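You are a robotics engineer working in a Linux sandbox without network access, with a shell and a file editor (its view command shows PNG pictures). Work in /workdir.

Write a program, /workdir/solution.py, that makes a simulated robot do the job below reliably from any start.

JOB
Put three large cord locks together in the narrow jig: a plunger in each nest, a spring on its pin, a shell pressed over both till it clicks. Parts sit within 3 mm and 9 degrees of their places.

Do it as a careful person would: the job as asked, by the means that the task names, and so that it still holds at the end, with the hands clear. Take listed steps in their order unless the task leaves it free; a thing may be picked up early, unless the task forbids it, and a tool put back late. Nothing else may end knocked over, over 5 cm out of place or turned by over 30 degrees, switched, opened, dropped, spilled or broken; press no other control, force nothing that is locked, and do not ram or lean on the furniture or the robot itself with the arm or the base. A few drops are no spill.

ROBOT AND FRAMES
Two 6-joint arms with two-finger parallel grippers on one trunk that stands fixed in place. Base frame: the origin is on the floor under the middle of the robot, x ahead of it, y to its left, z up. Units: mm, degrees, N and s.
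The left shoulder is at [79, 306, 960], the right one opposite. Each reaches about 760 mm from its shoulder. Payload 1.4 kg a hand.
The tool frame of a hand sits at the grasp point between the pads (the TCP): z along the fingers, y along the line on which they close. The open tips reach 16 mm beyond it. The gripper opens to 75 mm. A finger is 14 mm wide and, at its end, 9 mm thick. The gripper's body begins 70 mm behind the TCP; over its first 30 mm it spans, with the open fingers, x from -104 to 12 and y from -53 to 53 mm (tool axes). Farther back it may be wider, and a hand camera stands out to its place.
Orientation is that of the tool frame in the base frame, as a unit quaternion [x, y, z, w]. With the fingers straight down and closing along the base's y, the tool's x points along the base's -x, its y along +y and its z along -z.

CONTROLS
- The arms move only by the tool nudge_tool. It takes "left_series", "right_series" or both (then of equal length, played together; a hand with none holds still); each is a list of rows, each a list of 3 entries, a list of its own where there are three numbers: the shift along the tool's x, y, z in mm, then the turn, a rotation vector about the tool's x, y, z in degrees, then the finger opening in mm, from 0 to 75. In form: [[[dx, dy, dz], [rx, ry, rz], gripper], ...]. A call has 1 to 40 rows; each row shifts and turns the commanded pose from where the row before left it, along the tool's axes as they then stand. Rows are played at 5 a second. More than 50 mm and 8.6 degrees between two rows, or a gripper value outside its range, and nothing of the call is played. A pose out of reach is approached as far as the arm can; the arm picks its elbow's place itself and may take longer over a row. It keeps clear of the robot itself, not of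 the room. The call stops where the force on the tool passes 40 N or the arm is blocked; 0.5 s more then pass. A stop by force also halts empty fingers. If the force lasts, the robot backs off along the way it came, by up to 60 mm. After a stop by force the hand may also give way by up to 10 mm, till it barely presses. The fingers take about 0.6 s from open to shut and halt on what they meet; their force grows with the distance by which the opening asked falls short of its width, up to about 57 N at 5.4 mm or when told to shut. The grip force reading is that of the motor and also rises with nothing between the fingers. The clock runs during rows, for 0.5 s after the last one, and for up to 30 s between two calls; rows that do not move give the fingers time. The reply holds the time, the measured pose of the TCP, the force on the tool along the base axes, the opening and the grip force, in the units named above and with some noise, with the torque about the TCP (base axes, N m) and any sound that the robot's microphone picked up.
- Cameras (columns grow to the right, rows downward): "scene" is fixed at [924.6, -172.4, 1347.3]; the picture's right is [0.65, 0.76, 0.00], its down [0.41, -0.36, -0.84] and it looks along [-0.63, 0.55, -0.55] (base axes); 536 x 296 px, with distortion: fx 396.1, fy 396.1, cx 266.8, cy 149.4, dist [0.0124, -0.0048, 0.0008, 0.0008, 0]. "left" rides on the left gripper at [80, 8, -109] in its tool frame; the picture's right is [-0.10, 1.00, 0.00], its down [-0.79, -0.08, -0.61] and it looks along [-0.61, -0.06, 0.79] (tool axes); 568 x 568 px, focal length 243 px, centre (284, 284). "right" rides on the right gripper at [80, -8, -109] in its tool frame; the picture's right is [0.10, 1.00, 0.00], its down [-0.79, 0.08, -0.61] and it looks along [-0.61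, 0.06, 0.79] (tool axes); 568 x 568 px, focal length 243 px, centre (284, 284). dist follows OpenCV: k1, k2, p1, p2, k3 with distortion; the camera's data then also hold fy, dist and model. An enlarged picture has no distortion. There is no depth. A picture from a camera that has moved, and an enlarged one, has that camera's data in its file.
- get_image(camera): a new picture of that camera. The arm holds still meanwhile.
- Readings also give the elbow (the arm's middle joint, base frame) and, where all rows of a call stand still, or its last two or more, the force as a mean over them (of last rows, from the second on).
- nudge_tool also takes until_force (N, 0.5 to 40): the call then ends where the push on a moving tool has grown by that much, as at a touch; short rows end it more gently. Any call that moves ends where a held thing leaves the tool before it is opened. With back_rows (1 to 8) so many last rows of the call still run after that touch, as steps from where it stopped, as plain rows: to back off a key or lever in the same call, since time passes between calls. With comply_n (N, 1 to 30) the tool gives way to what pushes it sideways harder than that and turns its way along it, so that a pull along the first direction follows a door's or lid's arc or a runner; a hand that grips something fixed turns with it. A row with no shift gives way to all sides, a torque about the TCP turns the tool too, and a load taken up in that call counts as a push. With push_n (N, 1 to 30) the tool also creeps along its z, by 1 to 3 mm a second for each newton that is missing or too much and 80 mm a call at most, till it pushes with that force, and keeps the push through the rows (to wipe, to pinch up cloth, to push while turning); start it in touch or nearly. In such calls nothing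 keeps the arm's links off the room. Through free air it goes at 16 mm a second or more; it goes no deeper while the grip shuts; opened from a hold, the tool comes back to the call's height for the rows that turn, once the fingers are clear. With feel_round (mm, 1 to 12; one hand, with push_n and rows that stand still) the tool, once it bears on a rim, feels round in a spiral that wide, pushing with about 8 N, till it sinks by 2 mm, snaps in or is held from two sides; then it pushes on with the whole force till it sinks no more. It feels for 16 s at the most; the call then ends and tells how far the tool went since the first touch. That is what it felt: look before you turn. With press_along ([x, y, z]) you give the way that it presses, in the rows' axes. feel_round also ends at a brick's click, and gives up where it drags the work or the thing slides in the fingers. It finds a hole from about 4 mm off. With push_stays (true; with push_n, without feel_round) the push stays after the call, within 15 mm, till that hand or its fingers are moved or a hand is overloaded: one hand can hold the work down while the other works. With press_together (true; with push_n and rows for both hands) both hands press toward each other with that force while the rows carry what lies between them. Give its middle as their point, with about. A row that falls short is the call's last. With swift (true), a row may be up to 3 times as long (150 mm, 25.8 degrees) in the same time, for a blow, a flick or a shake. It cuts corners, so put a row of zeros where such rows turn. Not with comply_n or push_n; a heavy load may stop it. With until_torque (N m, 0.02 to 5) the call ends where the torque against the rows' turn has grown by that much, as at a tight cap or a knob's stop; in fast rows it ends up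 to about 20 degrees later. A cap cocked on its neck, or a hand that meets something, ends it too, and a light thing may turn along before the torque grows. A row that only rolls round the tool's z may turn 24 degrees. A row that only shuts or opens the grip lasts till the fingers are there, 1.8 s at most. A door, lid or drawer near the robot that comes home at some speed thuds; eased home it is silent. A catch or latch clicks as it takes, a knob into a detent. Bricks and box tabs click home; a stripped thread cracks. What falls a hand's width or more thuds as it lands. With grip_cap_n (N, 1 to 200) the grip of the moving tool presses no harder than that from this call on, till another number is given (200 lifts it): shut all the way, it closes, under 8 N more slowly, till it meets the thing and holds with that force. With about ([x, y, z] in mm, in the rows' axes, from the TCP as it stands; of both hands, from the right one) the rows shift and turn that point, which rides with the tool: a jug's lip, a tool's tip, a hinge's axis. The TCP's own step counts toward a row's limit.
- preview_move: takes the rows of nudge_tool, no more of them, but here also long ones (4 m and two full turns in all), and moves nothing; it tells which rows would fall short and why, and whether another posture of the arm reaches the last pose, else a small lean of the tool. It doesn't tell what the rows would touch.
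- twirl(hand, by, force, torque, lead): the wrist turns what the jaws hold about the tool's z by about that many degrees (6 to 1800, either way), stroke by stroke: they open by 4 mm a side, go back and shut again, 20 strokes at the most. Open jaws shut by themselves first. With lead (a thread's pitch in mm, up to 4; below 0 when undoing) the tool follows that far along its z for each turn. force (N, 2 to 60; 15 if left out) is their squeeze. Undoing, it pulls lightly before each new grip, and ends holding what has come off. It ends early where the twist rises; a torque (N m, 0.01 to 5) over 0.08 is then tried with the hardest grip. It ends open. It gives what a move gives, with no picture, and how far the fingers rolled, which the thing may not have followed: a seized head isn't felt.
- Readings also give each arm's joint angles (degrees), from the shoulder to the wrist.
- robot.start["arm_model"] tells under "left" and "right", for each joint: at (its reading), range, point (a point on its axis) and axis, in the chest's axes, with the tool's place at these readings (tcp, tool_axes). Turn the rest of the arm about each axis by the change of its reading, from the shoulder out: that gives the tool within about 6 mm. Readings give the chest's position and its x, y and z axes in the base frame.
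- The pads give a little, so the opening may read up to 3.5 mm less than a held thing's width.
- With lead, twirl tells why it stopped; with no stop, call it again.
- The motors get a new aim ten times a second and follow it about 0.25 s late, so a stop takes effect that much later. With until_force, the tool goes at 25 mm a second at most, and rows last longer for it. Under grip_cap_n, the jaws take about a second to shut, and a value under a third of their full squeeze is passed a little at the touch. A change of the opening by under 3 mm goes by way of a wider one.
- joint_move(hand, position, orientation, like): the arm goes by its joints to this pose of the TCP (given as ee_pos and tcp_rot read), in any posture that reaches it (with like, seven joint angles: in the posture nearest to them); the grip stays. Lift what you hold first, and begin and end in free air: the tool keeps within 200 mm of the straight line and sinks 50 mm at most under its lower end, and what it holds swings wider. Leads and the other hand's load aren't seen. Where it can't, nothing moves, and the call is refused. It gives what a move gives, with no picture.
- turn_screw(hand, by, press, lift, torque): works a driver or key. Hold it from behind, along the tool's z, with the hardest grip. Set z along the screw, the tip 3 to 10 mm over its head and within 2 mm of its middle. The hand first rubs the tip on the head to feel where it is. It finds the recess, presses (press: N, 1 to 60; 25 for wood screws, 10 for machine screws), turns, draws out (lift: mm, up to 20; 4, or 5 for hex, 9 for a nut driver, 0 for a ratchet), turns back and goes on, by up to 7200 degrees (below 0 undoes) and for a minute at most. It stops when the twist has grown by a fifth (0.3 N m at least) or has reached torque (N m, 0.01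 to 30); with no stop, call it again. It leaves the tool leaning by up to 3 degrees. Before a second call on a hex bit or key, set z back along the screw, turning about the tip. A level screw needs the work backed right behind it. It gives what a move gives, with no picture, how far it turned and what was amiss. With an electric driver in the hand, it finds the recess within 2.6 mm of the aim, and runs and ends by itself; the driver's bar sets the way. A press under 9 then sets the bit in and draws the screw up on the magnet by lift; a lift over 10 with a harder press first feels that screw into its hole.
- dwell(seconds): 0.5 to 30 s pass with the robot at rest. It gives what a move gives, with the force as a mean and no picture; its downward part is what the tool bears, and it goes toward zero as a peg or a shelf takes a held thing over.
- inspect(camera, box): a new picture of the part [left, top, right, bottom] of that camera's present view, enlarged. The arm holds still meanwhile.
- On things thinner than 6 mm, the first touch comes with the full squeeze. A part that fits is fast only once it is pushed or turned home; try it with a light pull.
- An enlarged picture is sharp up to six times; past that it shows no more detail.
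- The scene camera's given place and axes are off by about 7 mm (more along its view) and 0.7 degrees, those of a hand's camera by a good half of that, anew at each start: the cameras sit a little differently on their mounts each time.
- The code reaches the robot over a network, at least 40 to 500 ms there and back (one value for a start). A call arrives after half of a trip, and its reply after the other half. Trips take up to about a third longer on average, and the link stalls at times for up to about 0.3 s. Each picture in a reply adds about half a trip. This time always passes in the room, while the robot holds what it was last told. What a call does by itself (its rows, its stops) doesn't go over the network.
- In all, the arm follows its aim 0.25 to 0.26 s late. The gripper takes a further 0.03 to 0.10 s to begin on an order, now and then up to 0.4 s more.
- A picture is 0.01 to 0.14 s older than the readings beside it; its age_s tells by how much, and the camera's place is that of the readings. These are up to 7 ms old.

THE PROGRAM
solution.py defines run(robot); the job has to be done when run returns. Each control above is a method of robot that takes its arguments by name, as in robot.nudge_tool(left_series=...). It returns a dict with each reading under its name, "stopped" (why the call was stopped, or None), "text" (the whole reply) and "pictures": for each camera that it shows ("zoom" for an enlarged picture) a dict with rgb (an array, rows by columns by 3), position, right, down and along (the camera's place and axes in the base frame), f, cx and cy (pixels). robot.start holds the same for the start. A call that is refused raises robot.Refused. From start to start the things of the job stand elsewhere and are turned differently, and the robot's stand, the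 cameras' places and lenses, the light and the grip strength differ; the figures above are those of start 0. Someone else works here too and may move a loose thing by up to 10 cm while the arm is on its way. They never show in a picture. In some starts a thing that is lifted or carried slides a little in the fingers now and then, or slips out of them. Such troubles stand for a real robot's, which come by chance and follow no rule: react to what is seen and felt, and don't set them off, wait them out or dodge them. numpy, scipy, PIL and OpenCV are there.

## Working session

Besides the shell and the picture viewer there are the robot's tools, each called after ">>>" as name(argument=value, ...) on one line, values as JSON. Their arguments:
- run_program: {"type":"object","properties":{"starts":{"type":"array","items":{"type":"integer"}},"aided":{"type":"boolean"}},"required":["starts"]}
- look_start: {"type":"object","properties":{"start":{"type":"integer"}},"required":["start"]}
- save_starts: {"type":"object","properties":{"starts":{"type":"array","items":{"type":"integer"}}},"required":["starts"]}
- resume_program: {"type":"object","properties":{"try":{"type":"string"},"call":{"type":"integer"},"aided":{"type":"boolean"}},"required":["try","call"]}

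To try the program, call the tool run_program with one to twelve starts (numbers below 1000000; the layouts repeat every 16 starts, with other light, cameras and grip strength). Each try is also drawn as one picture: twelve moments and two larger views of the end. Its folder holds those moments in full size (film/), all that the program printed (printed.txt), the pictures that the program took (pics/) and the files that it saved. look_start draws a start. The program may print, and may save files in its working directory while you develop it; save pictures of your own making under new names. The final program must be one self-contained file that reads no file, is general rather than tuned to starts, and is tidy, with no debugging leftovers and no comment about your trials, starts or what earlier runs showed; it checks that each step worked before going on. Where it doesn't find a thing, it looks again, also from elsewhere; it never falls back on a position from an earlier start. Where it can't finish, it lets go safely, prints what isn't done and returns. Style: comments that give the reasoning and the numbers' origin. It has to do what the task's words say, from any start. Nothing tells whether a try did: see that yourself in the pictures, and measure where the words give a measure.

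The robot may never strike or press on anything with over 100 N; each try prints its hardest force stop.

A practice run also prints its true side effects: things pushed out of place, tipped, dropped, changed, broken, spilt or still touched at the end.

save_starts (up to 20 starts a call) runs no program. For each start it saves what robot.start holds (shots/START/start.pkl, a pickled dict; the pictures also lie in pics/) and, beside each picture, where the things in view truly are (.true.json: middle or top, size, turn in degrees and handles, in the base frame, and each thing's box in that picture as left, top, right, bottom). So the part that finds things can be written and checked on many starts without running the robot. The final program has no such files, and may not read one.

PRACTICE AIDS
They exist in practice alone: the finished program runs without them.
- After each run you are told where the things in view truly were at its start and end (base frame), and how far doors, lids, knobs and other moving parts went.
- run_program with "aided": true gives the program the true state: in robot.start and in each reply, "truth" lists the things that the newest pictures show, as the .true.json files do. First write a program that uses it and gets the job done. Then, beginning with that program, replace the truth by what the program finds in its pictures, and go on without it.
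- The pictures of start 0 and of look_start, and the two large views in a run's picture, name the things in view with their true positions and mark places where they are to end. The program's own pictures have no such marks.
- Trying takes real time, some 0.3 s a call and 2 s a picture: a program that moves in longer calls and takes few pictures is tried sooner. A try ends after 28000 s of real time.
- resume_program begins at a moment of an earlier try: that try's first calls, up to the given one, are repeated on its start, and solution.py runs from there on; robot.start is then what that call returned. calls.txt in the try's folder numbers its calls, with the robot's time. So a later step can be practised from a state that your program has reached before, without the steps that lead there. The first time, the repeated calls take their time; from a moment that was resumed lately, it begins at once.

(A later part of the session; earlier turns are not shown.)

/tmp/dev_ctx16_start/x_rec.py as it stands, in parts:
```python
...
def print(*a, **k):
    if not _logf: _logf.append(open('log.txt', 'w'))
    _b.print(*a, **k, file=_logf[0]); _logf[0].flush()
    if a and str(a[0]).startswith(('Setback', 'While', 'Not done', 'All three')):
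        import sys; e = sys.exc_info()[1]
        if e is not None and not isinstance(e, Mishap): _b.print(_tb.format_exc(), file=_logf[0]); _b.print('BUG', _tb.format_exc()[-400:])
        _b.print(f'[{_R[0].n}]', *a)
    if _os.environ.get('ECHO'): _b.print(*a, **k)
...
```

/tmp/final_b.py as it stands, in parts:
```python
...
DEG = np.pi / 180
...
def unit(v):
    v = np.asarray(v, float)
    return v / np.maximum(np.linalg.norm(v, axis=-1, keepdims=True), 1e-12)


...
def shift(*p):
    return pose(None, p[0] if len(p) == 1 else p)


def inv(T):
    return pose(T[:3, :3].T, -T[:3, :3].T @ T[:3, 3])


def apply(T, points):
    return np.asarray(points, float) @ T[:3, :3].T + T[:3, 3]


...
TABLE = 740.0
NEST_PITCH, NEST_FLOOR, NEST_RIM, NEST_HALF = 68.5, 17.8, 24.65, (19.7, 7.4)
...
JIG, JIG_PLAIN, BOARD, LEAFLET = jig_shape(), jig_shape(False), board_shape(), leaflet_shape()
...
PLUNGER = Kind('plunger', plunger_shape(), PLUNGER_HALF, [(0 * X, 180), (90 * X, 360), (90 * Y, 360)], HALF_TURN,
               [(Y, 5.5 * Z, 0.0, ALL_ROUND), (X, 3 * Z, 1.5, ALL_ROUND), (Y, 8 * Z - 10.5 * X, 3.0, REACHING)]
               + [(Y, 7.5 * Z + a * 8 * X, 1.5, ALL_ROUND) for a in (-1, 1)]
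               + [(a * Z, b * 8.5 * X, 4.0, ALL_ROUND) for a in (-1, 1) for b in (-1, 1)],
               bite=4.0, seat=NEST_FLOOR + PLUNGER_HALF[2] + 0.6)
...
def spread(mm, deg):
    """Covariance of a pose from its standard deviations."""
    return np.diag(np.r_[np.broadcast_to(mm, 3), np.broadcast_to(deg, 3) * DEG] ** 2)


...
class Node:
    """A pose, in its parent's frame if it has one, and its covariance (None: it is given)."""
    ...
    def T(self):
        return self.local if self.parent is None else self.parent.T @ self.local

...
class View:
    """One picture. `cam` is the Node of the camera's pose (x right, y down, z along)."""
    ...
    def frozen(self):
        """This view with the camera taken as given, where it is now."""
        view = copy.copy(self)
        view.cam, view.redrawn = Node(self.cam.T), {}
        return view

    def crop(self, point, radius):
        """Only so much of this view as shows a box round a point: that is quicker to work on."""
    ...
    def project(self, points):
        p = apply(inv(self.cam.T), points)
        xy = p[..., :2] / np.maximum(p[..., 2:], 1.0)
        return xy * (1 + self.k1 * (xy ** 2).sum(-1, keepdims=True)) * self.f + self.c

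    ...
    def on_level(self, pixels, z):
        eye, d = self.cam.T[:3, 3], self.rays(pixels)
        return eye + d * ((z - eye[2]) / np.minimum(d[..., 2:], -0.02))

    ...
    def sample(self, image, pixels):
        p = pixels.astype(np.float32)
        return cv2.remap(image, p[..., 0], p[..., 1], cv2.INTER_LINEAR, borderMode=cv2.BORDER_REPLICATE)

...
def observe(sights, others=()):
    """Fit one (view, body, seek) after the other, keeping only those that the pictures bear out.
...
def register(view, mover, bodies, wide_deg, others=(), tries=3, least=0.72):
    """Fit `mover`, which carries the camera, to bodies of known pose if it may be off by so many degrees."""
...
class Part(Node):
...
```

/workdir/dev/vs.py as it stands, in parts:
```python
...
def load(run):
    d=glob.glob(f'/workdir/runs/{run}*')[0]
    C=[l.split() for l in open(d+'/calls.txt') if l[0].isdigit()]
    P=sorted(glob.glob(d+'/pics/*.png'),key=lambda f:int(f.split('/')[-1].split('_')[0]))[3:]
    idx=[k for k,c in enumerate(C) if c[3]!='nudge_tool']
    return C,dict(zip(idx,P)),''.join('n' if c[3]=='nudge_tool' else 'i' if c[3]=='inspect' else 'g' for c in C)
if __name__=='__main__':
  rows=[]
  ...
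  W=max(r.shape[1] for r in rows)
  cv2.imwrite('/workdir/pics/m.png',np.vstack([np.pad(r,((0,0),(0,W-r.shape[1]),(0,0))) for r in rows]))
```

```bash
cd /workdir/dev; cat > w15.py <<'E'
from vs import *
C,P,s=load('042_start108'); ims=[]
for c in (459,462,466,367,370,374):
    k=[k for k in P if int(C[k][0])==c][0]; im=cv2.imread(P[k]); h,w=im.shape[:2]; r=h//5
    im=cv2.resize(im[h//2-r-20:h//2+r-20,w//2-r:w//2+r],(500,500),interpolation=cv2.INTER_CUBIC); cv2.putText(im,str(c),(3,14),0,0.5,(0,255,255),1); ims.append(im)
cv2.imwrite('/workdir/pics/m.png',np.vstack([np.hstack(ims[:3]),np.hstack(ims[3:])]))
E
python w15.py; cat snap.py; cat e20.py; ls ../runs/*/rec.pkl
```

```text
from env import *
import time
_recs={}
def calls(run):
    if run not in _recs:
        _recs.clear(); _recs[run]=loadrec(run)
    return _recs[run]
class Fake:
    """Gives the recorded replies from call n on, whatever is asked."""
    def __init__(s,run,n): s.start,s.L=calls(run); s.n=n
    def __getattr__(s,name):
        def call(**k):
            nm,ko,r=s.L[s.n]; s.n+=1
            assert ko.get('camera')==k.get('camera'),(s.n,name,k,nm,ko.get('camera'))
            return r
        return call
def _vs(s,d):
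    s.__dict__.update(d); s.fields,s.redrawn={},{}
    if 'tone' not in dir(View):
        tone=np.sqrt(s.rgb.astype(np.float32)*255+800); s.tone,s.grey=cv2.GaussianBlur(tone,(0,0),0.7),cv2.GaussianBlur(tone.mean(2),(0,0),0.45)
def snap(f,robot=True):
    run=f.split('/')[-2]; n=int(f.split('/')[-1][:4]); R=Fake(run,n) if robot else None
    class U(pickle.Unpickler):
        def find_class(s,m,name): return globals()[name] if m=='sol' else super().find_class(m,name)
        def persistent_load(s,p): return R if p=='ROBOT' else eval(p,globals())
    View.__setstate__=_vs
    try: job,a,k=U(open(f,'rb')).load()
    finally: del View.__setstate__
    for arm in job.bench.arms:
        if not hasattr(arm,'idle'): arm.idle=np.zeros(6,bool)
    if not hasattr(job.bench,'searched'): job.bench.searched=[]
    return job,a,k
def snaps(what,runs='*'): return sorted(f for r in runs.split() for f in glob.glob(f'/workdir/data/{r}*/*_{what}.pkl'))
def tag(f): return f.split('/')[-2].replace('_start','_')+':'+f.split('/')[-1][:4].lstrip('0')
class _Enough(BaseException): pass
def limited(job, seconds, setbacks):
    real = Job.advance
    def adv(s):
        if _R[0].t > seconds or sum(s.setbacks.values()) > setbacks: print('LIMIT'); _b.print('LIMIT'); raise _Enough()
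        return real(s)
    Job.advance = adv
    try: job.work()
    except _Enough: pass
    job.finish()
    import resource
    print('END', _R[0].n, _R[0].t); _b.print('calls', _R[0].n, 'time', _R[0].t, 'setbacks', dict(job.setbacks), 'MB', resource.getrusage(0).ru_maxrss // 1024, 'cpu', round(_time.process_time()))
def run(robot, old=None):
    limited(begin(robot, old), 2300, 9)
../runs/007_start0/rec.pkl
../runs/008_start0/rec.pkl
../runs/008_start32/rec.pkl
../runs/009_start0/rec.pkl
../runs/010_start0/rec.pkl
../runs/011_start1/rec.pkl
../runs/011_start7/rec.pkl
../runs/012_start0/rec.pkl
../runs/012_start10/rec.pkl
../runs/012_start11/rec.pkl
../runs/012_start12/rec.pkl
../runs/012_start13/rec.pkl
../runs/012_start2/rec.pkl
../runs/012_start3/rec.pkl
../runs/012_start4/rec.pkl
../runs/012_start5/rec.pkl
../runs/012_start6/rec.pkl
../runs/012_start8/rec.pkl
../runs/012_start9/rec.pkl
../runs/013_start14/rec.pkl
../runs/013_start15/rec.pkl
../runs/016_start0/rec.pkl
../runs/016_start1/rec.pkl
../runs/018_start19/rec.pkl
../runs/018_start3/rec.pkl
../runs/019_start1/rec.pkl
../runs/023_start8/rec.pkl
../runs/024_start8/rec.pkl
../runs/025_start24/rec.pkl
../runs/025_start8/rec.pkl
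../runs/028_start20/rec.pkl
../runs/028_start22/rec.pkl
../runs/029_start37/rec.pkl
../runs/029_start44/rec.pkl
../runs/030_start0/rec.pkl
../runs/030_start1/rec.pkl
../runs/031_start0/rec.pkl
../runs/031_start16/rec.pkl
../runs/032_start0/rec.pkl
../runs/032_start16/rec.pkl
../runs/033_start0/rec.pkl
../runs/033_start16/rec.pkl
../runs/034_start53/rec.pkl
../runs/034_start60/rec.pkl
../runs/035_start41/rec.pkl
../runs/035_start43/rec.pkl
../runs/036_start39/rec.pkl
../runs/036_start42/rec.pkl
../runs/037_start33/rec.pkl
../runs/037_start34/rec.pkl
../runs/038_start47/rec.pkl
../runs/038_start48/rec.pkl
../runs/039_start35/rec.pkl
../runs/039_start46/rec.pkl
../runs/040_start100/rec.pkl
../runs/040_start101/rec.pkl
```

View /workdir/pics/m.png

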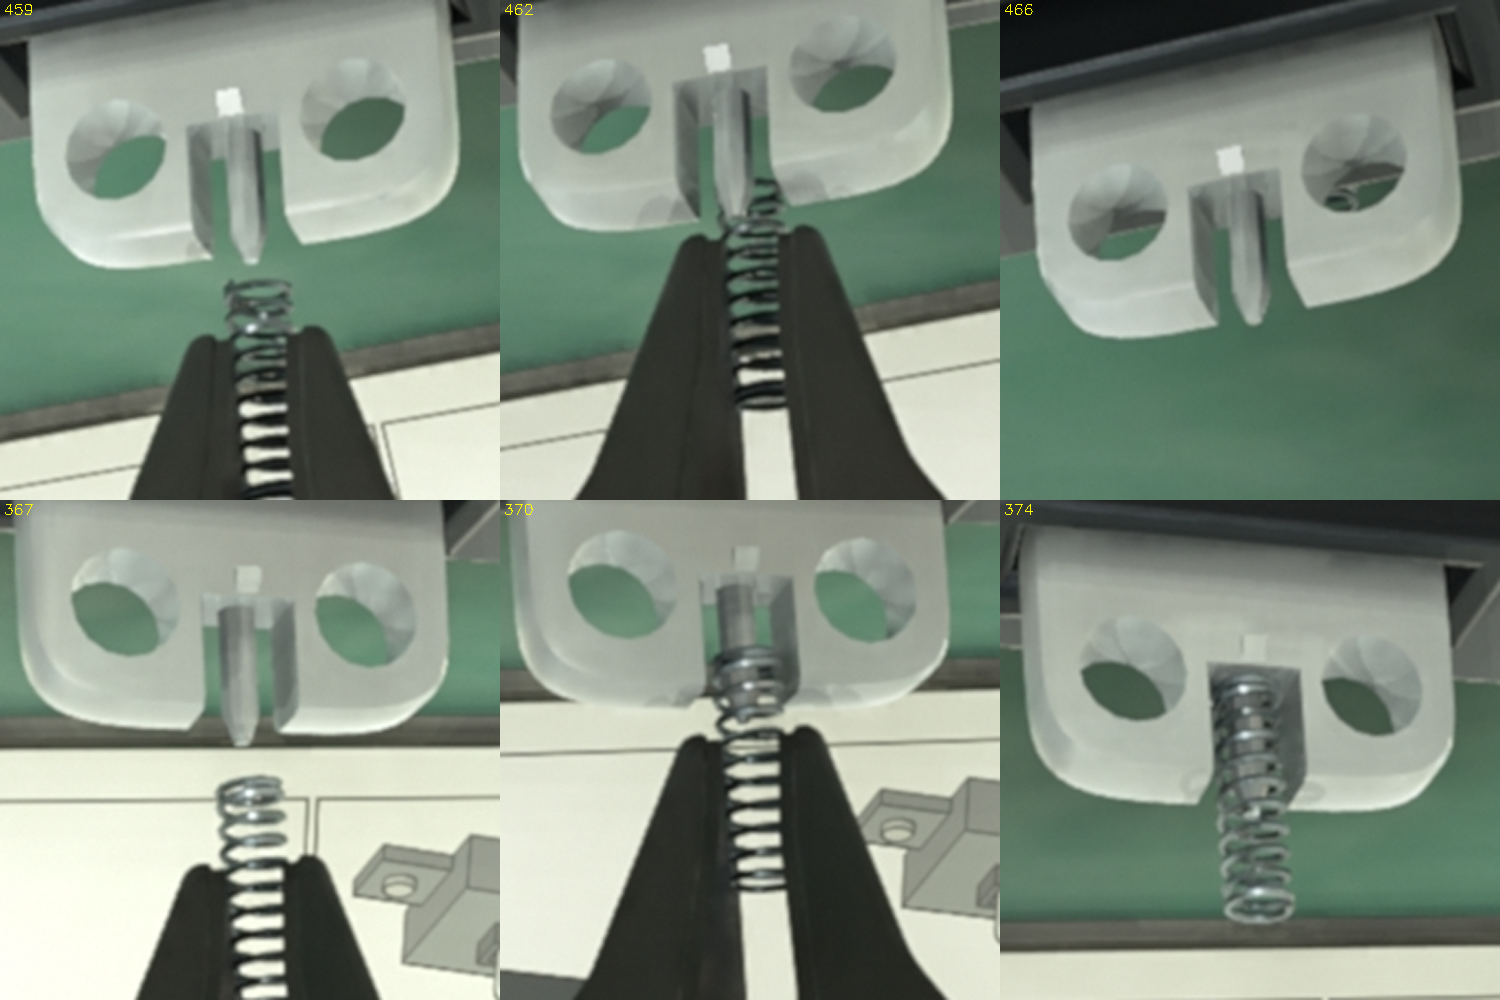

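```bash
cd /workdir/dev; ls ../data | tr '\n' ' '; ls ../data/040_start100 | sed 's/^[0-9]*_//' | sort | uniq -c; cat mk.sh; ls d*.py a*.py 2>/dev/null; cat env.py; sed -n 1,373p p4_fit.py
```

```text
027_start6 028_start20 028_start22 029_start37 029_start44 035_start41 036_start39 037_start33 037_start34 038_start47 039_start35 040_start101 #!/bin/bash
# usage: mk.sh eN.py  -> experiment build ; mk.sh -> final build
cd /workdir/dev
if [ -n "$1" ]; then cat p[0-9]*_*.py x_rec.py x_exp.py "$@" > ../solution.py; else cat p[0-9]*_*.py > ../solution.py; fi
python -m py_compile ../solution.py
dump.py
import glob as _g
for _f in sorted(_g.glob('/workdir/dev/p[0-9]*_*.py'))+['/workdir/dev/tools.py']:
    exec(compile(open(_f).read(),_f,'exec'))
# ----------------------------------------------------------------------------
# Pictures, and the fit of shapes to the edges in them.
# ----------------------------------------------------------------------------
def spread(mm, deg):
    """Covariance of a pose from its standard deviations."""
    return np.diag(np.r_[np.broadcast_to(mm, 3), np.broadcast_to(deg, 3) * DEG] ** 2)


def round_kernel(radius):
    return cv2.getStructuringElement(cv2.MORPH_ELLIPSE, (2 * max(round(radius), 1) + 1,) * 2)


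def colours(rgb):
    """Soft masks: the green mat, the brown board and the dark grey of the jig."""
    r, g, b = (cv2.GaussianBlur(rgb.astype(np.float32), (0, 0), 0.7) + 5).transpose(2, 0, 1)
    light = (r + g + b) / 3
    green = np.clip(((g - r) / light - 0.10) / 0.12, 0, 1)
    brown = np.clip(((r - g) / light - 0.08) / 0.10, 0, 1) * np.clip(((g - b) / light + 0.02) / 0.08, 0, 1)
    grey = (np.clip((0.30 - (np.abs(g - r) + np.abs(g - b)) / light) / 0.12, 0, 1)
            * np.clip((170 - light) / 40, 0, 1))
    return green, brown, grey


class Node:
    """A pose, in its parent's frame if it has one, and its covariance (None: it is given)."""

    def __init__(self, T, shape=None, cov=None, parent=None):
        self.shape, self.parent = shape, parent
        self.reset(T, cov)

    def reset(self, T, cov):
        self.local, self.prior, self.cov, self.prior_cov = T, T, cov, cov

    def loosen(self, mm, deg):
        """Take the last fit as the prior of the next, allowing for so much change."""
        self.reset(self.local, self.cov + spread(mm, deg))

    @property
    def T(self):
        return self.local if self.parent is None else self.parent.T @ self.local

    def lineage(self):
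        return [self] + ([] if self.parent is None else self.parent.lineage())

    def levers(self, points, pull):
        """For each free node that carries this one: how its six freedoms act on `pull` at the points."""
        for n in self.lineage():
            if n.cov is not None:
                R = np.eye(3) if n.parent is None else n.parent.T[:3, :3]
                yield n, np.c_[pull @ R, np.cross(points - n.T[:3, 3], pull) @ R]


def hidden(points, eye, things, margin=-0.15):
    result = np.zeros(len(points), bool)
    for thing in things:
        back = inv(thing.T)
        result |= thing.shape.hides(apply(back, points), apply(back, eye), margin)
    return result


class View:
    """One picture. `cam` is the Node of the camera's pose (x right, y down, z along)."""

    def __init__(self, picture, cam=None, blockers=()):
        self.rgb = picture['rgb']
        self.f, self.c = picture['f'], np.array([picture['cx'], picture['cy']]) - 0.5
        self.k1 = picture['dist'][0] if 'dist' in picture else 0.0
        self.size = np.array(self.rgb.shape[1::-1])
        axes = np.c_[picture['right'], picture['down'], picture['along']]
        self.read = pose(Rotation.from_matrix(axes).as_matrix(), picture['position'])
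        self.cam = cam or Node(self.read)
        self.blockers = list(blockers)        # nodes that may stand in the way, as the hands do
        self.fields, self.redrawn = {}, {}

    def tone(self):
        # The square root evens out the grain and brings up the edges of the dark jig.
        return cv2.GaussianBlur(np.sqrt(self.rgb.astype(np.float32) * 255 + 800), (0, 0), 0.7)

    def grey(self):
        return cv2.GaussianBlur(np.sqrt(self.rgb.astype(np.float32) * 255 + 800).mean(2), (0, 0), 0.45)

    def frozen(self):
        """This view with the camera taken as given, where it is now."""
        view = copy.copy(self)
        view.cam, view.redrawn = Node(self.cam.T), {}
        return view

    def crop(self, point, radius):
        """Only so much of this view as shows a box round a point: that is quicker to work on."""
        uv = self.project(point + box(radius, radius, radius))
        low = np.clip(uv.min(0), 0, self.size - 8).astype(int)
        high = np.clip(uv.max(0), low + 8, self.size).astype(int)
        window = np.s_[low[1]:high[1], low[0]:high[0]]
        view = copy.copy(self)
        view.rgb, view.c, view.size = self.rgb[window], self.c - low, high - low
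        view.fields, view.redrawn = {}, {}
        for name in {'tone', 'grey', 'white'} & set(vars(self)):
            setattr(view, name, getattr(self, name)[window])
        return view

    def white(self):
        """Soft mask of white plastic. The mat is low in red and the board in blue."""
        level = cv2.GaussianBlur(self.rgb[..., ::2].min(2).astype(np.float32), (0, 0), 1)
        mat = colours(self.rgb[::3, ::3])[0] > 0.5
        usual = np.median(level[::3, ::3][mat]) if mat.mean() > 0.03 else 70
        return np.clip((level - 1.15 * usual - 15) / 30, 0, 1)

    def project(self, points):
        p = apply(inv(self.cam.T), points)
        xy = p[..., :2] / np.maximum(p[..., 2:], 1.0)
        return xy * (1 + self.k1 * (xy ** 2).sum(-1, keepdims=True)) * self.f + self.c

    def rays(self, pixels):
        xy = (np.asarray(pixels, float) - self.c) / self.f
        xy = xy / (1 + self.k1 * (xy ** 2).sum(-1, keepdims=True))
        return unit(np.concatenate([xy, np.ones_like(xy[..., :1])], -1)) @ self.cam.T[:3, :3].T

    def on_level(self, pixels, z):
        eye, d = self.cam.T[:3, 3], self.rays(pixels)
        return eye + d * ((z - eye[2]) / np.minimum(d[..., 2:], -0.02))

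    def scale(self, point):
        """Pixels per mm at a point."""
        return self.f / max(apply(inv(self.cam.T), point)[2], 30.0)

    def inside(self, pixels, border=2):
        return ((pixels > border) & (pixels < self.size - 1 - border)).all(-1)

    def sample(self, image, pixels):
        p = pixels.astype(np.float32)
        return cv2.remap(image, p[..., 0], p[..., 1], cv2.INTER_LINEAR, borderMode=cv2.BORDER_REPLICATE)

    def ripple(self, kernel):
        """Near 1 where light and dark alternate within the kernel, but 0 at a plain edge."""
        depth = (cv2.morphologyEx(self.grey, cv2.MORPH_CLOSE, kernel)
                 - cv2.morphologyEx(self.grey, cv2.MORPH_OPEN, kernel))
        return depth ** 3 / (depth ** 3 + 11.0 ** 3)

    def wires(self, T):
        """This view, redrawn to be bright where wires cross the axis of a spring at T."""
        a, b = self.project(apply(T, [-Z, Z]))
        way, size = round(heading(b - a) / (10 * DEG)) % 18, max(round(self.scale(T[:3, 3])), 2)
        if (way, size) not in self.redrawn:
            # The kernel is 2 mm long, a little more than the pitch.
            end = np.round(size * np.array([np.cos(way * 10 * DEG), np.sin(way * 10 * DEG)])).astype(int)
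            kernel = cv2.line(np.zeros((2 * size + 1,) * 2, np.uint8), (size - end).tolist(),
                              (size + end).tolist(), 1)
            patch = cv2.morphologyEx(self.ripple(kernel), cv2.MORPH_CLOSE, round_kernel(0.7 * size))
            view = self.redrawn[way, size] = copy.copy(self)
            view.tone = np.dstack([cv2.GaussianBlur(patch * 100, (0, 0), 0.5 + 0.12 * size)] * 3)
            view.fields, view.redrawn = {}, {}
        return self.redrawn[way, size]

    def edge_field(self, blur):
        """Edge direction (angle doubled, so that both senses agree) times a levelled strength."""
        if blur not in self.fields:
            gx, gy = (cv2.Sobel(self.tone, cv2.CV_32F, *k) / 5.3 for k in ((1, 0), (0, 1)))
            power = (gx * gx + gy * gy).mean(2)
            field = np.dstack([(gx * gx - gy * gy).mean(2), 2 * (gx * gy).mean(2)])
            self.fields[blur] = cv2.GaussianBlur(field / (power + 7.0 ** 2)[..., None], (0, 0), blur)
        return self.fields[blur]

    def agreement(self, pixels, across, blur):
        """How well rows of pixels lie on edges of the picture that have the normals `across`."""
        field = self.sample(self.edge_field(blur), pixels)
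        score = (field[..., 0] * (across[..., 0] ** 2 - across[..., 1] ** 2)
                 + field[..., 1] * 2 * across[..., 0] * across[..., 1])
        return (score * self.inside(pixels)).mean(-1)

    def match(self, points, directions, blur):
        """The same for edge points in space (guess, point, 3) with their directions."""
        uv = self.project(points)
        return self.agreement(uv, unit(self.project(points + directions) - uv)[..., ::-1] * [1, -1], blur)

    def blocked(self, points, others=(), own=None):
        return hidden(points, self.cam.T[:3, 3], [o for o in others if o is not own and o not in self.blockers]) | \
            hidden(points, self.cam.T[:3, 3], [b for b in self.blockers if b is not own], 0.4)

    def lever(self, points, across):
        """How far points move along `across` in the picture, per mm that they move in space."""
        uv = self.project(points)
        return np.stack([((self.project(points + 0.01 * e) - uv) * across).sum(1) * 100 for e in (X, Y, Z)], 1)


class Probe:
    """The picture's edge strength across each visible edge point of a body in a view."""

    def __init__(self, view, body, others, reach, step=5.0, soft=0.0):
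        self.view, self.body, self.soft = view, body, soft * view.scale(body.T[:3, 3])
        reach = max(reach, 2.5 * self.soft + 2)
        eye = view.cam.T[:3, 3]
        step = max(step / view.scale(body.T[:3, 3]), 0.25)
        p, d, out = body.shape.samples(apply(inv(body.T), eye), step)
        p, d, out = apply(body.T, p), d @ body.T[:3, :3].T, out @ body.T[:3, :3].T
        keep = view.inside(view.project(p)) & ((p - eye) @ view.cam.T[:3, 2] > 20)
        self.whole = int(keep.sum())
        keep[keep] = ~view.blocked(p[keep], others, body)
        p, d, out = p[keep], d[keep], out[keep]
        self.n, self.points, self.directions = len(p), p, d
        if self.n < 3:
            self.n = 0
            return
        self.uv = view.project(p)
        along = unit(view.project(p + 0.1 * d) - self.uv)
        self.across = along[:, ::-1] * [1, -1]
        self.lever = pull = view.lever(p, self.across)
        self.offsets = np.arange(-reach, reach + 0.1, 0.5 if reach < 8 else 1.0)
        grid = self.uv[:, None] + self.across[:, None] * self.offsets[None, :, None]
        slope = sum(view.sample(view.tone, grid + s * 0.75 * self.across[:, None] + t * along[:, None]) * s
                    for s in (-1, 1) for t in (-1.5, 0, 1.5)) / 3
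        strength = np.linalg.norm(slope, axis=2) / np.sqrt(3)
        side = np.sign(((np.cross(d, unit(p - eye)) * out).sum(1))
                       * (np.cross(d, unit(p - eye)) * pull).sum(1))
        strength[slope.sum(2) * side[:, None] > 0] *= 0.35
        # Only ridges count, each at its own sub-pixel place.
        left, mid, right = strength[:, :-2], strength[:, 1:-1], strength[:, 2:]
        ridge = (mid >= left) & (mid > right)
        fine = 0.5 * (left - right) / np.minimum(left - 2 * mid + right, -1e-6)
        self.places = self.offsets[1:-1] + np.clip(fine, -0.5, 0.5) * (self.offsets[1] - self.offsets[0])
        # Grain gives slopes of 1 to 2 levels; from about 8 on an edge is certain.
        self.weights = np.where(ridge, mid ** 3 / (mid ** 3 + 6.0 ** 3) * (1 + mid / 60), 0.0)

    def seek(self, span):
        """Pull toward the shift of the whole outline, up to span mm, that suits the picture best."""
        reach = min(span * self.view.scale(self.body.T[:3, 3]), 90)
        step = max(1.5, reach / 22)
        shifts = grid(*[np.arange(-reach, reach + 0.1, step)] * 2)
        pick = np.linspace(0, self.n - 1, min(self.n, 160)).astype(int)
        scores = self.view.agreement(self.uv[pick] + shifts[:, None], self.across[pick], round(step * 0.8))
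        # Along a straight edge all shifts score alike: a slight bias keeps the least of them.
        best = shifts[(scores - 0.04 * (shifts ** 2).sum(1) / reach ** 2).argmax()]
        self.places, self.weights = (self.across @ best)[:, None], None

    def pull(self, moved, blur):
        """Per point: where the edge is expected, given the points have moved so, and how surely."""
        if self.weights is None:
            return self.places[:, 0], np.ones(self.n)
        w = self.weights * np.exp(-0.5 * ((self.places - moved[:, None]) / max(blur, self.soft)) ** 2)
        total = w.sum(1)
        return (w * self.places).sum(1) / (total + 1e-9), total / (total + 0.25)

    def support(self, blur=1.0):
        """The share of the points that lie on an edge of the picture."""
        return float(np.minimum(self.pull(np.zeros(self.n), blur)[1] * 1.25, 1).mean()) if self.n else 0.0


def free_nodes(pairs):
    return list(dict.fromkeys(n for view, body in pairs for n in view.cam.lineage() + body.lineage()
                              if n.cov is not None))


def remember(nodes):
    """A function that puts these nodes back as they are now."""
    saved = [(n, n.local, n.cov) for n in nodes]

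    def restore():
        for n, local, cov in saved:
            n.local, n.cov = local, cov
    return restore


def fit(pairs, others=(), blurs=(4, 2, 1), step=5.0, seek=0.0):
    """Move the free nodes till the shapes lie on the pictures' edges. pairs: (view, body).

    Each round probes the pictures anew and pulls every edge point toward the ridges within
    about `blur` pixels. With `seek`, a first round looks for the last outline up to so many mm off.
    Returns the last probes, taken at the result.
    """
    bodies = list(dict.fromkeys([b for _, b in pairs] + list(others)))
    nodes = free_nodes(pairs)
    slot = {n: slice(6 * k, 6 * k + 6) for k, n in enumerate(nodes)}
    size = 6 * len(nodes)
    for turn, blur in enumerate(([2] if seek else []) + list(blurs) if nodes else ()):
        probes = [b.shape.probe(v, b, bodies, 2.5 * blur + 2, step) for v, b in pairs]
        if seek and not turn and probes[-1].n:
            probes[-1].seek(seek)
        probes = [p for p in probes if p.n]
        H0, g0, rows = np.zeros((size, size)), np.zeros(size), []
        for n in nodes:
            H0[slot[n], slot[n]] = np.linalg.inv(n.prior_cov)
            g0[slot[n]] = H0[slot[n], slot[n]] @ gap(n.prior, n.local)
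        for p in probes:
            rows.append(np.zeros((p.n, size)))
            for n, part in (*p.body.levers(p.points, p.lever), *p.view.cam.levers(p.points, -p.lever)):
                rows[-1][:, slot[n]] += part
        d, H = np.zeros(size), H0
        for _ in range(8):
            H, g = H0.copy(), g0.copy()
            for p, J in zip(probes, rows):
                target, sure = p.pull(J @ d, blur)
                # Neighbouring points share their errors: each counts as good to 2 pixels only.
                JW = J.T * (sure / max(2.0, blur, p.soft) ** 2)
                H += JW @ J
                g += JW @ target
            d = np.linalg.solve(H, g)
        cov = np.linalg.inv(H)
        for n in nodes:
            n.local, n.cov = nudged(n.local, d[slot[n]]), cov[slot[n], slot[n]]
    return [b.shape.probe(v, b, bodies, 4, step) for v, b in pairs]


def observe(sights, others=()):
    """Fit one (view, body, seek) after the other, keeping only those that the pictures bear out.

    Returns each one's support, 0 if it was not kept, or None if too little of it is in sight.
    """
    others = [*others, *(body for _, body, _ in sights)]
    kept, before, most, result = [], [], 0.0, []
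    for view, body, seek in sights:
        if Probe(view, body, others, 2, 3.0).n < 10:
            result.append(None)
            continue
        pairs = kept + [(view, body)]
        restore = remember(free_nodes(pairs))
        probes = fit(pairs, others, step=4.0, seek=seek)
        after, proof = [p.support() for p in probes], sum(p.n * (p.support() - Shape.least) for p in probes)
        # It must not spoil the earlier fits, unless it outweighs them.
        harmless = all(new > old - 0.12 for new, old in zip(after, before))
        if after[-1] >= body.shape.least and (harmless or proof > most):
            kept, before, most = pairs, after, proof
            result.append(after[-1])
        else:
            restore()
            result.append(0.0)
    return result


def peaks(guesses, scores, apart, count):
    """Indices of the best guesses that differ from each other by more than `apart`."""
    chosen, open_ = [], np.ones(len(scores), bool)
    while len(chosen) < count and open_.any():
        k = int(np.where(open_, scores, -np.inf).argmax())
        chosen.append(k)
        open_ &= (np.abs(guesses - guesses[k]) > apart).any(1)
    return chosen


def grid(*axes):
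    return np.stack(np.meshgrid(*axes, indexing='ij'), -1).reshape(-1, len(axes))


def mean_support(probes):
    return sum(p.support() * p.n for p in probes) / max(sum(p.n for p in probes), 1)


def register(view, mover, bodies, wide_deg, others=(), tries=3, least=0.72):
    """Fit `mover`, which carries the camera, to bodies of known pose if it may be off by so many degrees."""
    start, eye, nodes = mover.local, view.cam.T[:3, 3], free_nodes([(view, b) for b in bodies])
    probes = [Probe(view, b, [*bodies, *others], 2, 8.0) for b in bodies]
    if sum(p.n for p in probes) < 20:
        return 0.0
    points, directions = (np.concatenate([getattr(p, k) for p in probes]) for k in ('points', 'directions'))
    pick = np.linspace(0, len(points) - 1, 200).astype(int)
    step = max(3.0 / view.f, wide_deg * DEG / 14)
    pans = np.arange(-wide_deg * DEG, wide_deg * DEG + step / 2, step)
    sight = unit(points.mean(0) - eye)
    side = unit(np.cross(sight, view.cam.T[:3, 0]))
    turns = grid(pans, pans, np.linspace(-1, 1, 7) * wide_deg * DEG) @ [side, np.cross(sight, side), sight]
    R = Rotation.from_rotvec(turns).as_matrix()
    scores = view.match((points[pick] - eye) @ R + eye, directions[pick] @ R, round(step * view.f * 0.8))
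    results = [(least, remember(nodes))]
    for k in peaks(turns, scores, 2.5 * step, tries):
        results[0][1]()
        mover.local = screw(turns[k], eye, 1.0) @ start
        results.append((mean_support(fit([(view, b) for b in bodies], others, (6, 4, 2, 1), 7.0)), remember(nodes)))
    support, restore = max(results, key=lambda r: r[0])
    restore()
    return support

ls: cannot access '../data/040_start100': No such file or directory
```

```bash
cd /workdir/dev; nproc; free -g | head -2; cat dump.py; cat x_rec.py | head -80; ls ../data/040_start101 | sed 's/^[0-9]*_//' | sort | uniq -c;  ls ../data/039_start35 | sed 's/^[0-9]*_//' | sort | uniq -c; cat br.sh; tail -3 ../runs/040_start100/printed.txt; ls ../runs/040_start100
```

```text
2
               total        used        free      shared  buff/cache   available
Mem:               3           0           3           0           0           3
# usage: dump.py <run>  -> /workdir/data/<run>/NNNN_what.pkl : snapshots of the job before note / watch / confirm / examine
import sys,os,glob,pickle,types,numpy as np
name=sys.argv[1]; run=glob.glob(f'/workdir/runs/{name}*')[0]; out=f'/workdir/data/{name}'; os.makedirs(out,exist_ok=True); os.chdir(out)
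M=sys.modules['sol']=types.ModuleType('sol'); G=M.__dict__; exec(open(run+'/solution.py').read(),G)
G['shot']=lambda *a:None
H={}; exec(open('/workdir/dev/x_rec.py').read().split('def showgap')[0],H); G['Rec']=H['Rec']
hs=G['hand_shape']
def hand_shape(w): s=hs(w); s.width=w; return s
G['hand_shape']=hand_shape
saved={}
named={id(G[k]):k for k in('JIG','JIG_PLAIN','BOARD','LEAFLET','PLUNGER','SPRING','SHELL')}; named.update({id(G[k].shape):k+'.shape' for k in('PLUNGER','SPRING','SHELL')})
class P(pickle.Pickler):
    def persistent_id(s,o):
        if id(o) in named: return named[id(o)]
        if isinstance(o,H['Rec']): return 'ROBOT'
        if isinstance(o,M.Planner): return 'None'
        if isinstance(o,M.Shape) and hasattr(o,'width'): return f'hand_shape({float(o.width)})'
        if isinstance(o,np.ndarray) and o.dtype==np.uint8 and o.ndim==3:
            key=str(hash(o[::7,::7].tobytes())%10**12)
            if key not in saved: saved[key]=1; np.save(key+'.npy',o)
            return f'np.load("{out}/{key}.npy")'
M.View.__getstate__=lambda s:{k:v for k,v in s.__dict__.items() if k not in('tone','grey','white','fields','redrawn')} if DUMP[0] else s.__dict__
M.ReadingError.__getstate__=lambda s:dict(s.__dict__,solver=None)
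DUMP=[0]
def hook(cls,what):
    f=getattr(cls,what)
    def w(s,*a,**k):
        DUMP[0]=1; n=G["_R"][0].n
        if len(sys.argv)>2 and n>int(sys.argv[2]): sys.exit("limit")
        with open(f'{n:04d}_{what}.pkl','wb') as o: P(o).dump((G['_J'][0],a,k))
        DUMP[0]=0
        return f(s,*a,**k)
    setattr(cls,what,w)
for c,w in((M.Bench,'note'),(M.Bench,'review'),(M.Job,'watch'),(M.Job,'confirm'),(M.Bench,'examine')): hook(c,w)
try: G['run'](None,run+'/rec.pkl')
except SystemExit as e: print(e)
print(name,'done',G['_R'][0].n)


# ---- development only: record and replay -----------------------------------
import pickle as _pk, os as _os, time as _time, traceback as _tb
class Rec:
    """Records all calls, or replays those of the log `old`."""
    def __init__(s, robot, old=None):
        s.r = robot; s.n = 0; s.t = 0; s.live = robot is not None
        s.Refused = robot.Refused if s.live else type('Refused', (Exception,), {})
        s.k = 0; s.old = old
        if s.live: s.start = robot.start; s.f = open('rec.pkl', 'wb'); _pk.dump(dict(s.start), s.f)
        else: s.f = open(old, 'rb'); s.start = _pk.load(s.f)
    def __getattr__(s, name):
        def call(**k):
            if s.live:
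                r = dict(getattr(s.r, name)(**k)); _pk.dump((name, k, r), s.f); s.f.flush()
                if s.f.tell() > 30e6: s.k += 1; s.f = open(f'rec.pkl.{s.k}', 'wb')
            else:
                if not s.f.peek(1) and _os.path.exists(f'{s.old}.{s.k + 1}'): s.k += 1; s.f = open(f'{s.old}.{s.k}', 'rb')
                try: nm, ko, r = _pk.load(s.f)
                except EOFError: raise SystemExit('end of log')
                if nm != name or k.get('camera') != ko.get('camera') or set(k) != set(ko): raise SystemExit(f'replay diverged at {s.n + 1}: {name} {list(k)} {k.get("camera")} vs {nm} {list(ko)} {ko.get("camera")}')
                k = ko
            s.n += 1; s.t = r.get('time', s.t); s.last = (name, k, r)
            return r
        return call
def showgap(A, B):
    d = gap(A, B); return f'{d[:3].round(1)} {(d[3:] / DEG).round(1)}'
def draw(view, bodies, up=1, gamma=0.7, step=5, crop=None):
    im = (255 * (view.rgb / 255.) ** gamma).astype(np.uint8); im = cv2.resize(im, None, fx=up, fy=up, interpolation=cv2.INTER_CUBIC)
    for b in bodies:
        p = b.shape.probe(view, b, bodies, 4, step)
        if not p.n: continue
        s = p.pull(np.zeros(p.n), 1.0)[1]
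        for (u, v), k in zip(getattr(p, 'marks', p.uv), np.resize(s, len(getattr(p, 'marks', p.uv)))):
            cv2.circle(im, (int(round(((u + .5) * up - .5) * 8)), int(round(((v + .5) * up - .5) * 8))), 6, (255, 255, 0) if k > .5 else (255, 0, 0), -1, cv2.LINE_AA, 3)
    if crop is not None: im = im[crop[1] * up:crop[3] * up, crop[0] * up:crop[2] * up]
    return im
np.set_printoptions(precision=2, suppress=True, linewidth=220)
import builtins as _b
_logf = []; _R = [None]
def print(*a, **k):
    if not _logf: _logf.append(open('log.txt', 'w'))
    _b.print(*a, **k, file=_logf[0]); _logf[0].flush()
    if a and str(a[0]).startswith(('Setback', 'While', 'Not done', 'All three')):
        import sys; e = sys.exc_info()[1]
        if e is not None and not isinstance(e, Mishap): _b.print(_tb.format_exc(), file=_logf[0]); _b.print('BUG', _tb.format_exc()[-400:])
        _b.print(f'[{_R[0].n}]', *a)
    if _os.environ.get('ECHO'): _b.print(*a, **k)
def shot(n, views, bodies):
    ims = [draw(v, bodies, step=6) for v in views]; h = max(i.shape[0] for i in ims)
    ims = [cv2.resize(i[:, 120:416] if i.shape[0] < 400 else i, (h, h), interpolation=cv2.INTER_CUBIC) for i in ims]
    im = np.hstack(ims); cv2.putText(im, str(n), (4, 22), 0, .8, (255, 0, 255), 2)
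    cv2.imwrite(f'w{n:04d}.jpg', im[..., ::-1])
      1 499876637854.npy
      1 670260116991.npy
      1 839922022976.npy
      1 988845406130.npy
      1 log.txt
      1 note.pkl
      1 review.pkl
      1 181390051794.npy
      1 217495731762.npy
      1 23496114945.npy
      1 285286723553.npy
      1 953979242427.npy
      4 confirm.pkl
      1 examine.pkl
      1 log.txt
      1 n0026.jpg
      1 n0050.jpg
      2 note.pkl
      2 review.pkl
     15 watch.pkl
#!/bin/bash
./lg.sh $1 ${2:-125} | grep "BLOCK\|Setb\|FETCH\|grasp\|target\|MOVED\|found\|gone\|review\|PUT\|survey\|examine.*F, " | sed 's/ rough False//; s/ stroke None//; s/ nest None home False//; s/ cpu 0//' | awk '/grasp/{g=$0; next} {if(g)print g; g=""; print}'
[434] All three cord locks are put together.
calls 434 time 926.4 setbacks {} MB 311 cpu 283
calls.txt
film
film.png
log.txt
n0028.jpg
n0433.jpg
pics
printed.txt
rec.pkl
rec.pkl.1
rec.pkl.2
rec.pkl.3
rec.pkl.4
rec.pkl.5
rec.pkl.6
solution.py
w0036.jpg
w0039.jpg
w0042.jpg
w0045.jpg
w0049.jpg
w0053.jpg
w0057.jpg
w0060.jpg
w0064.jpg
w0070.jpg
w0074.jpg
w0077.jpg
w0081.jpg
w0085.jpg
w0089.jpg
w0093.jpg
w0096.jpg
w0099.jpg
w0103.jpg
w0109.jpg
w0112.jpg
w0115.jpg
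w0119.jpg
w0123.jpg
w0127.jpg
w0130.jpg
w0133.jpg
w0136.jpg
w0139.jpg
w0146.jpg
w0155.jpg
w0158.jpg
w0161.jpg
w0164.jpg
w0168.jpg
w0172.jpg
w0175.jpg
w0179.jpg
w0184.jpg
w0187.jpg
w0191.jpg
w0199.jpg
w0202.jpg
w0205.jpg
w0209.jpg
w0213.jpg
w0218.jpg
w0222.jpg
w0227.jpg
w0231.jpg
w0236.jpg
w0239.jpg
w0243.jpg
w0249.jpg
w0252.jpg
w0255.jpg
w0259.jpg
w0263.jpg
w0266.jpg
w0269.jpg
w0274.jpg
w0278.jpg
w0281.jpg
w0284.jpg
w0287.jpg
w0290.jpg
w0297.jpg
w0303.jpg
w0308.jpg
w0312.jpg
w0315.jpg
w0319.jpg
w0323.jpg
w0326.jpg
w0329.jpg
w0333.jpg
w0340.jpg
w0343.jpg
w0346.jpg
w0350.jpg
w0354.jpg
w0359.jpg
w0364.jpg
w0367.jpg
w0371.jpg
w0378.jpg
w0381.jpg
w0384.jpg
w0388.jpg
w0392.jpg
w0395.jpg
w0399.jpg
w0402.jpg
w0405.jpg
w0408.jpg
w0415.jpg
```

```bash
cd /workdir/dev; cat > w16.py <<'E'
# crops of the hand's view just before each release at a nest, with the plunger fitted
from env import *
import re,json,vs
BN=pickle.load(open('bench.pkl','rb')); WORLDS=pickle.load(open('worlds.pkl','rb'))
def pic(f):
    j=json.load(open(f[:-4]+'.json')); j['rgb']=cv2.imread(f)[...,::-1].copy(); j.pop('dist',None) if not j.get('dist') else None
    j.setdefault('f',j.get('fx')); return j
out=[]
for run in sys.argv[2:]:
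    C,P,s=vs.load(run); d=glob.glob(f'/workdir/runs/{run}*')[0]; k16=int(d.split('start')[-1])%16
    st,J=WORLDS[k16]; b=BN[k16]; board=Node(J@inv(b['jig'])@b['board'],BOARD); jig=Node(J,JIG)
    for m in re.finditer('(?=niinnii)',s):
        k=m.start()+1
        if k not in P: continue
        z=pic(P[k]); g=[i for i in range(k) if s[i]=='g' and 'scene' not in P[i]][-1]; w=pic(P[g])
        if np.array(z['position'])[2]>1100: continue
        vw=View(w); vw.cam=cam=Node(vw.read,cov=spread(15,5)); sup=register(vw,cam,[jig,board],7)
        vz=View(z); T0=cam.T@inv(vw.read)@vz.read
        # the nest nearest to the middle of the picture
        vz.cam=c2=Node(T0,cov=spread(4,1)); mid=vz.on_level(vz.size/2,TABLE+42); x=apply(inv(J),mid)
        n=int(round(x[0]/NEST_PITCH))
        if abs(n)>1 or abs(x[0]-n*NEST_PITCH)>15 or abs(x[1])>25: continue
        pl=Part(PLUNGER,J@shift(n*NEST_PITCH,0,PLUNGER.seat),spread([.4,.3,.1],[1.5,1,.8]))
        r=observe([(vz,jig,5),(vz,pl,2)])
        c=vz.frozen().crop(pl.T[:3,3]+10*Z,14)
        out.append(dict(run=d.split('/')[-1],call=int(C[k][0]),rgb=c.rgb.copy(),f=c.f,c=c.c,cam=c2.T,pl=pl.T,r=r,nest=n+1,after=P[k+4]))
    print(run,len(out),flush=True)
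pickle.dump(out,open(sys.argv[1],'wb'))
E
export OMP_NUM_THREADS=1
R=$(ls ../runs | grep -E '^0(2[89]|3|4)' ); A=$(echo "$R" | awk 'NR%2==0'); B=$(echo "$R" | awk 'NR%2==1')
time (python w16.py /tmp/rel_a.pkl $A > /tmp/a.log 2>&1 & python w16.py /tmp/rel_b.pkl $B > /tmp/b.log 2>&1; wait); tail -3 /tmp/a.log /tmp/b.log
```

```text
Still running in the background as job /tmp/bash_jobs.1000/fa66e60d0e92 (pid 8915).
```

```bash
tail -n 3 /tmp/a.log /tmp/b.log; ps aux | grep w16 | head; ls /workdir/runs | grep -cE '^0(2[89]|3|4)'
```

```text
==> /tmp/a.log <==
039_start46 102
040_start101 105
041_start103 120

==> /tmp/b.log <==
042_start106 77
042_start108 86
042_start110 91
agent     8953  0.0  0.0   4320  2656 ?        S    04:31   0:00 grep w16
36
```

```bash
cd /workdir/dev; cat > w17.py <<'E'
from env import *
def view(e):
    T=e['cam']; return View(dict(rgb=e['rgb'],f=e['f'],cx=e['c'][0]+.5,cy=e['c'][1]+.5,right=T[:3,0],down=T[:3,1],along=T[:3,2],position=T[:3,3]))
def rect(e,S=7,w=8,lo=0,hi=22):
    v=view(e); T=e['pl']; side=unit(np.cross(T[:3,2],T[:3,3]-v.cam.T[:3,3]))
    zs=np.arange(hi,lo,-1/S); xs=np.arange(-w,w,1/S)
    p=T[:3,3]+zs[:,None,None]*T[:3,2]+xs[None,:,None]*side
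    return v.sample(v.rgb,v.project(p))
def slant(e):
    T=e['pl']; return np.arccos(unit(e['cam'][:3,3]-T[:3,3])@T[:3,2])/DEG
if __name__=='__main__':
    E=[e for f in sys.argv[1:] for e in pickle.load(open(f,'rb'))]; ims=[]
    for i,e in enumerate(E):
        im=rect(e).copy(); cv2.putText(im,f'{i} {slant(e):.0f}',(1,10),0,0.38,(255,255,0),1); cv2.putText(im,f'{e["run"].split("start")[1]}:{e["call"]}',(1,150),0,0.38,(255,0,0),1); ims.append(im)
    n=14; ims+=[0*ims[0]]*(-len(ims)%n)
    cv2.imwrite('/workdir/pics/m.png',np.vstack([np.hstack(ims[k:k+n]) for k in range(0,len(ims),n)])[...,::-1])
E
OMP_NUM_THREADS=1 python w17.py /tmp/rel_b.pkl
```

```text
(no output)
```

View /workdir/pics/m.png

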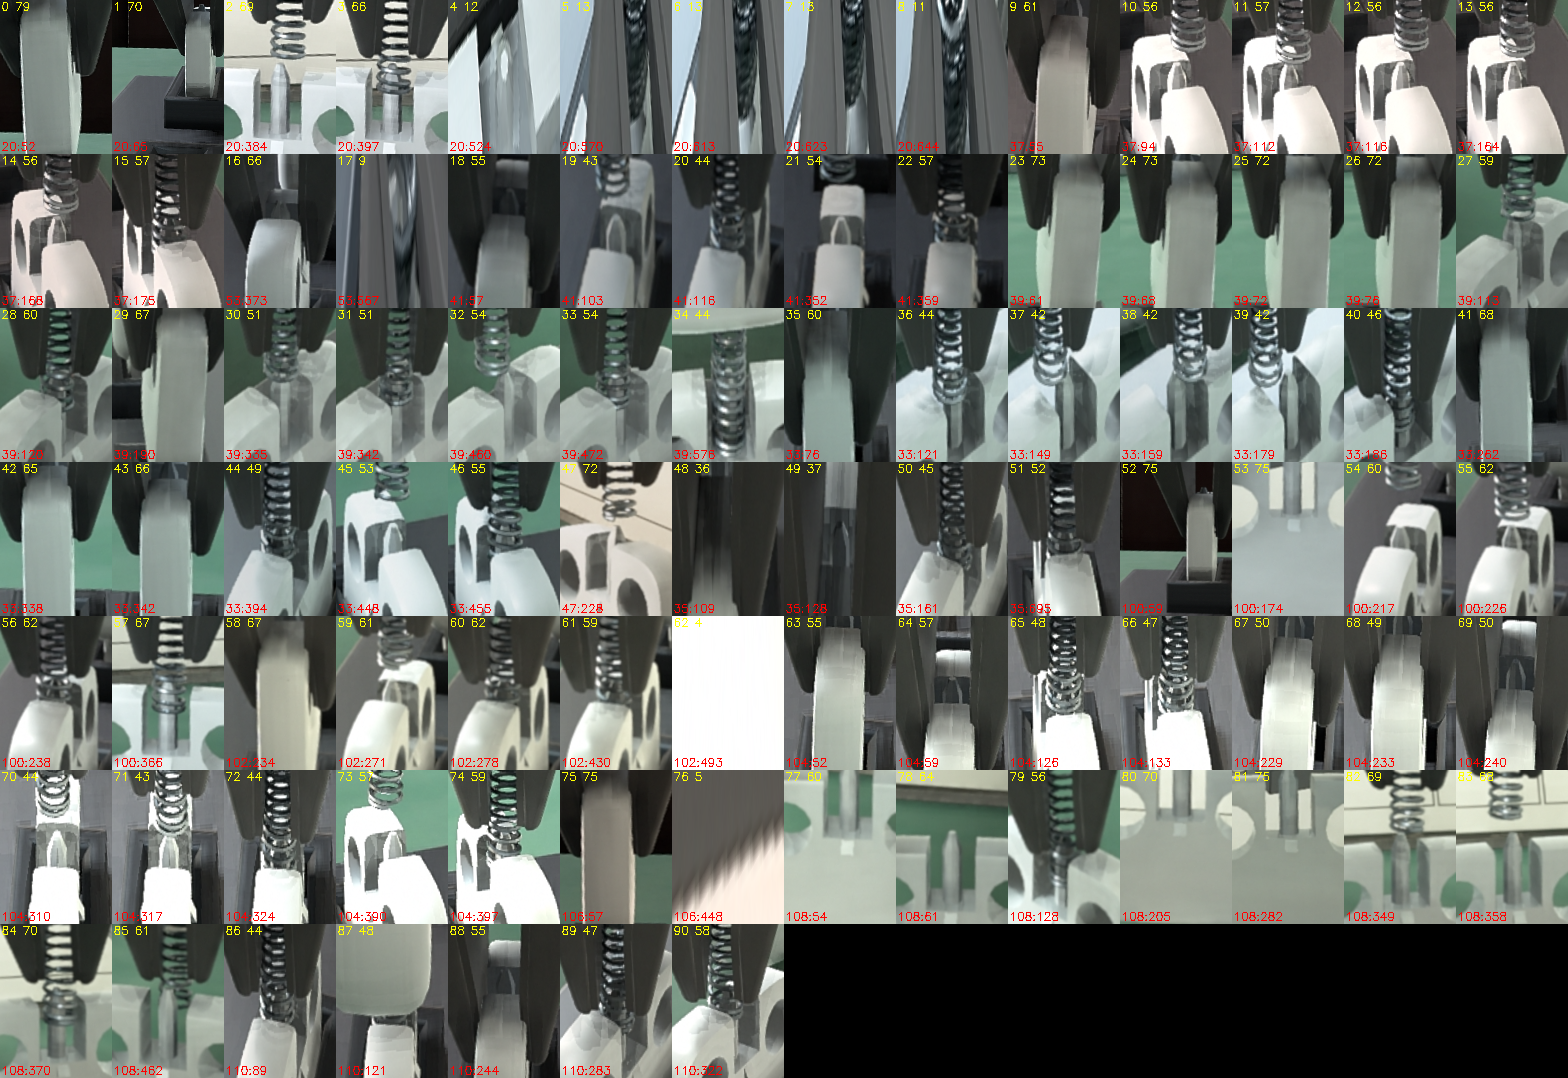

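```bash
cd /workdir/dev; cat > w15.py <<'E'
from vs import *
C,P,s=load(sys.argv[1]); ims=[]
for c in map(int,sys.argv[2:]):
    k=[k for k in P if int(C[k][0])==c][0]; im=cv2.imread(P[k]); h,w=im.shape[:2]; r=h//5 if h==w else h//4
    im=cv2.resize(im[h//2-r:h//2+r,w//2-r:w//2+r],(380,380),interpolation=cv2.INTER_CUBIC); cv2.putText(im,str(c),(3,14),0,0.5,(0,255,255),1); ims.append(im)
ims+=[0*ims[0]]*(-len(ims)%4)
cv2.imwrite('/workdir/pics/m.png',np.vstack([np.hstack(ims[k:k+4]) for k in range(0,len(ims),4)]))
E
python w15.py 042_start108 435 436 438 439 442 443 446 447 310 311 314 315; tail -n1 /tmp/a.log
```

```text
041_start105 129
```

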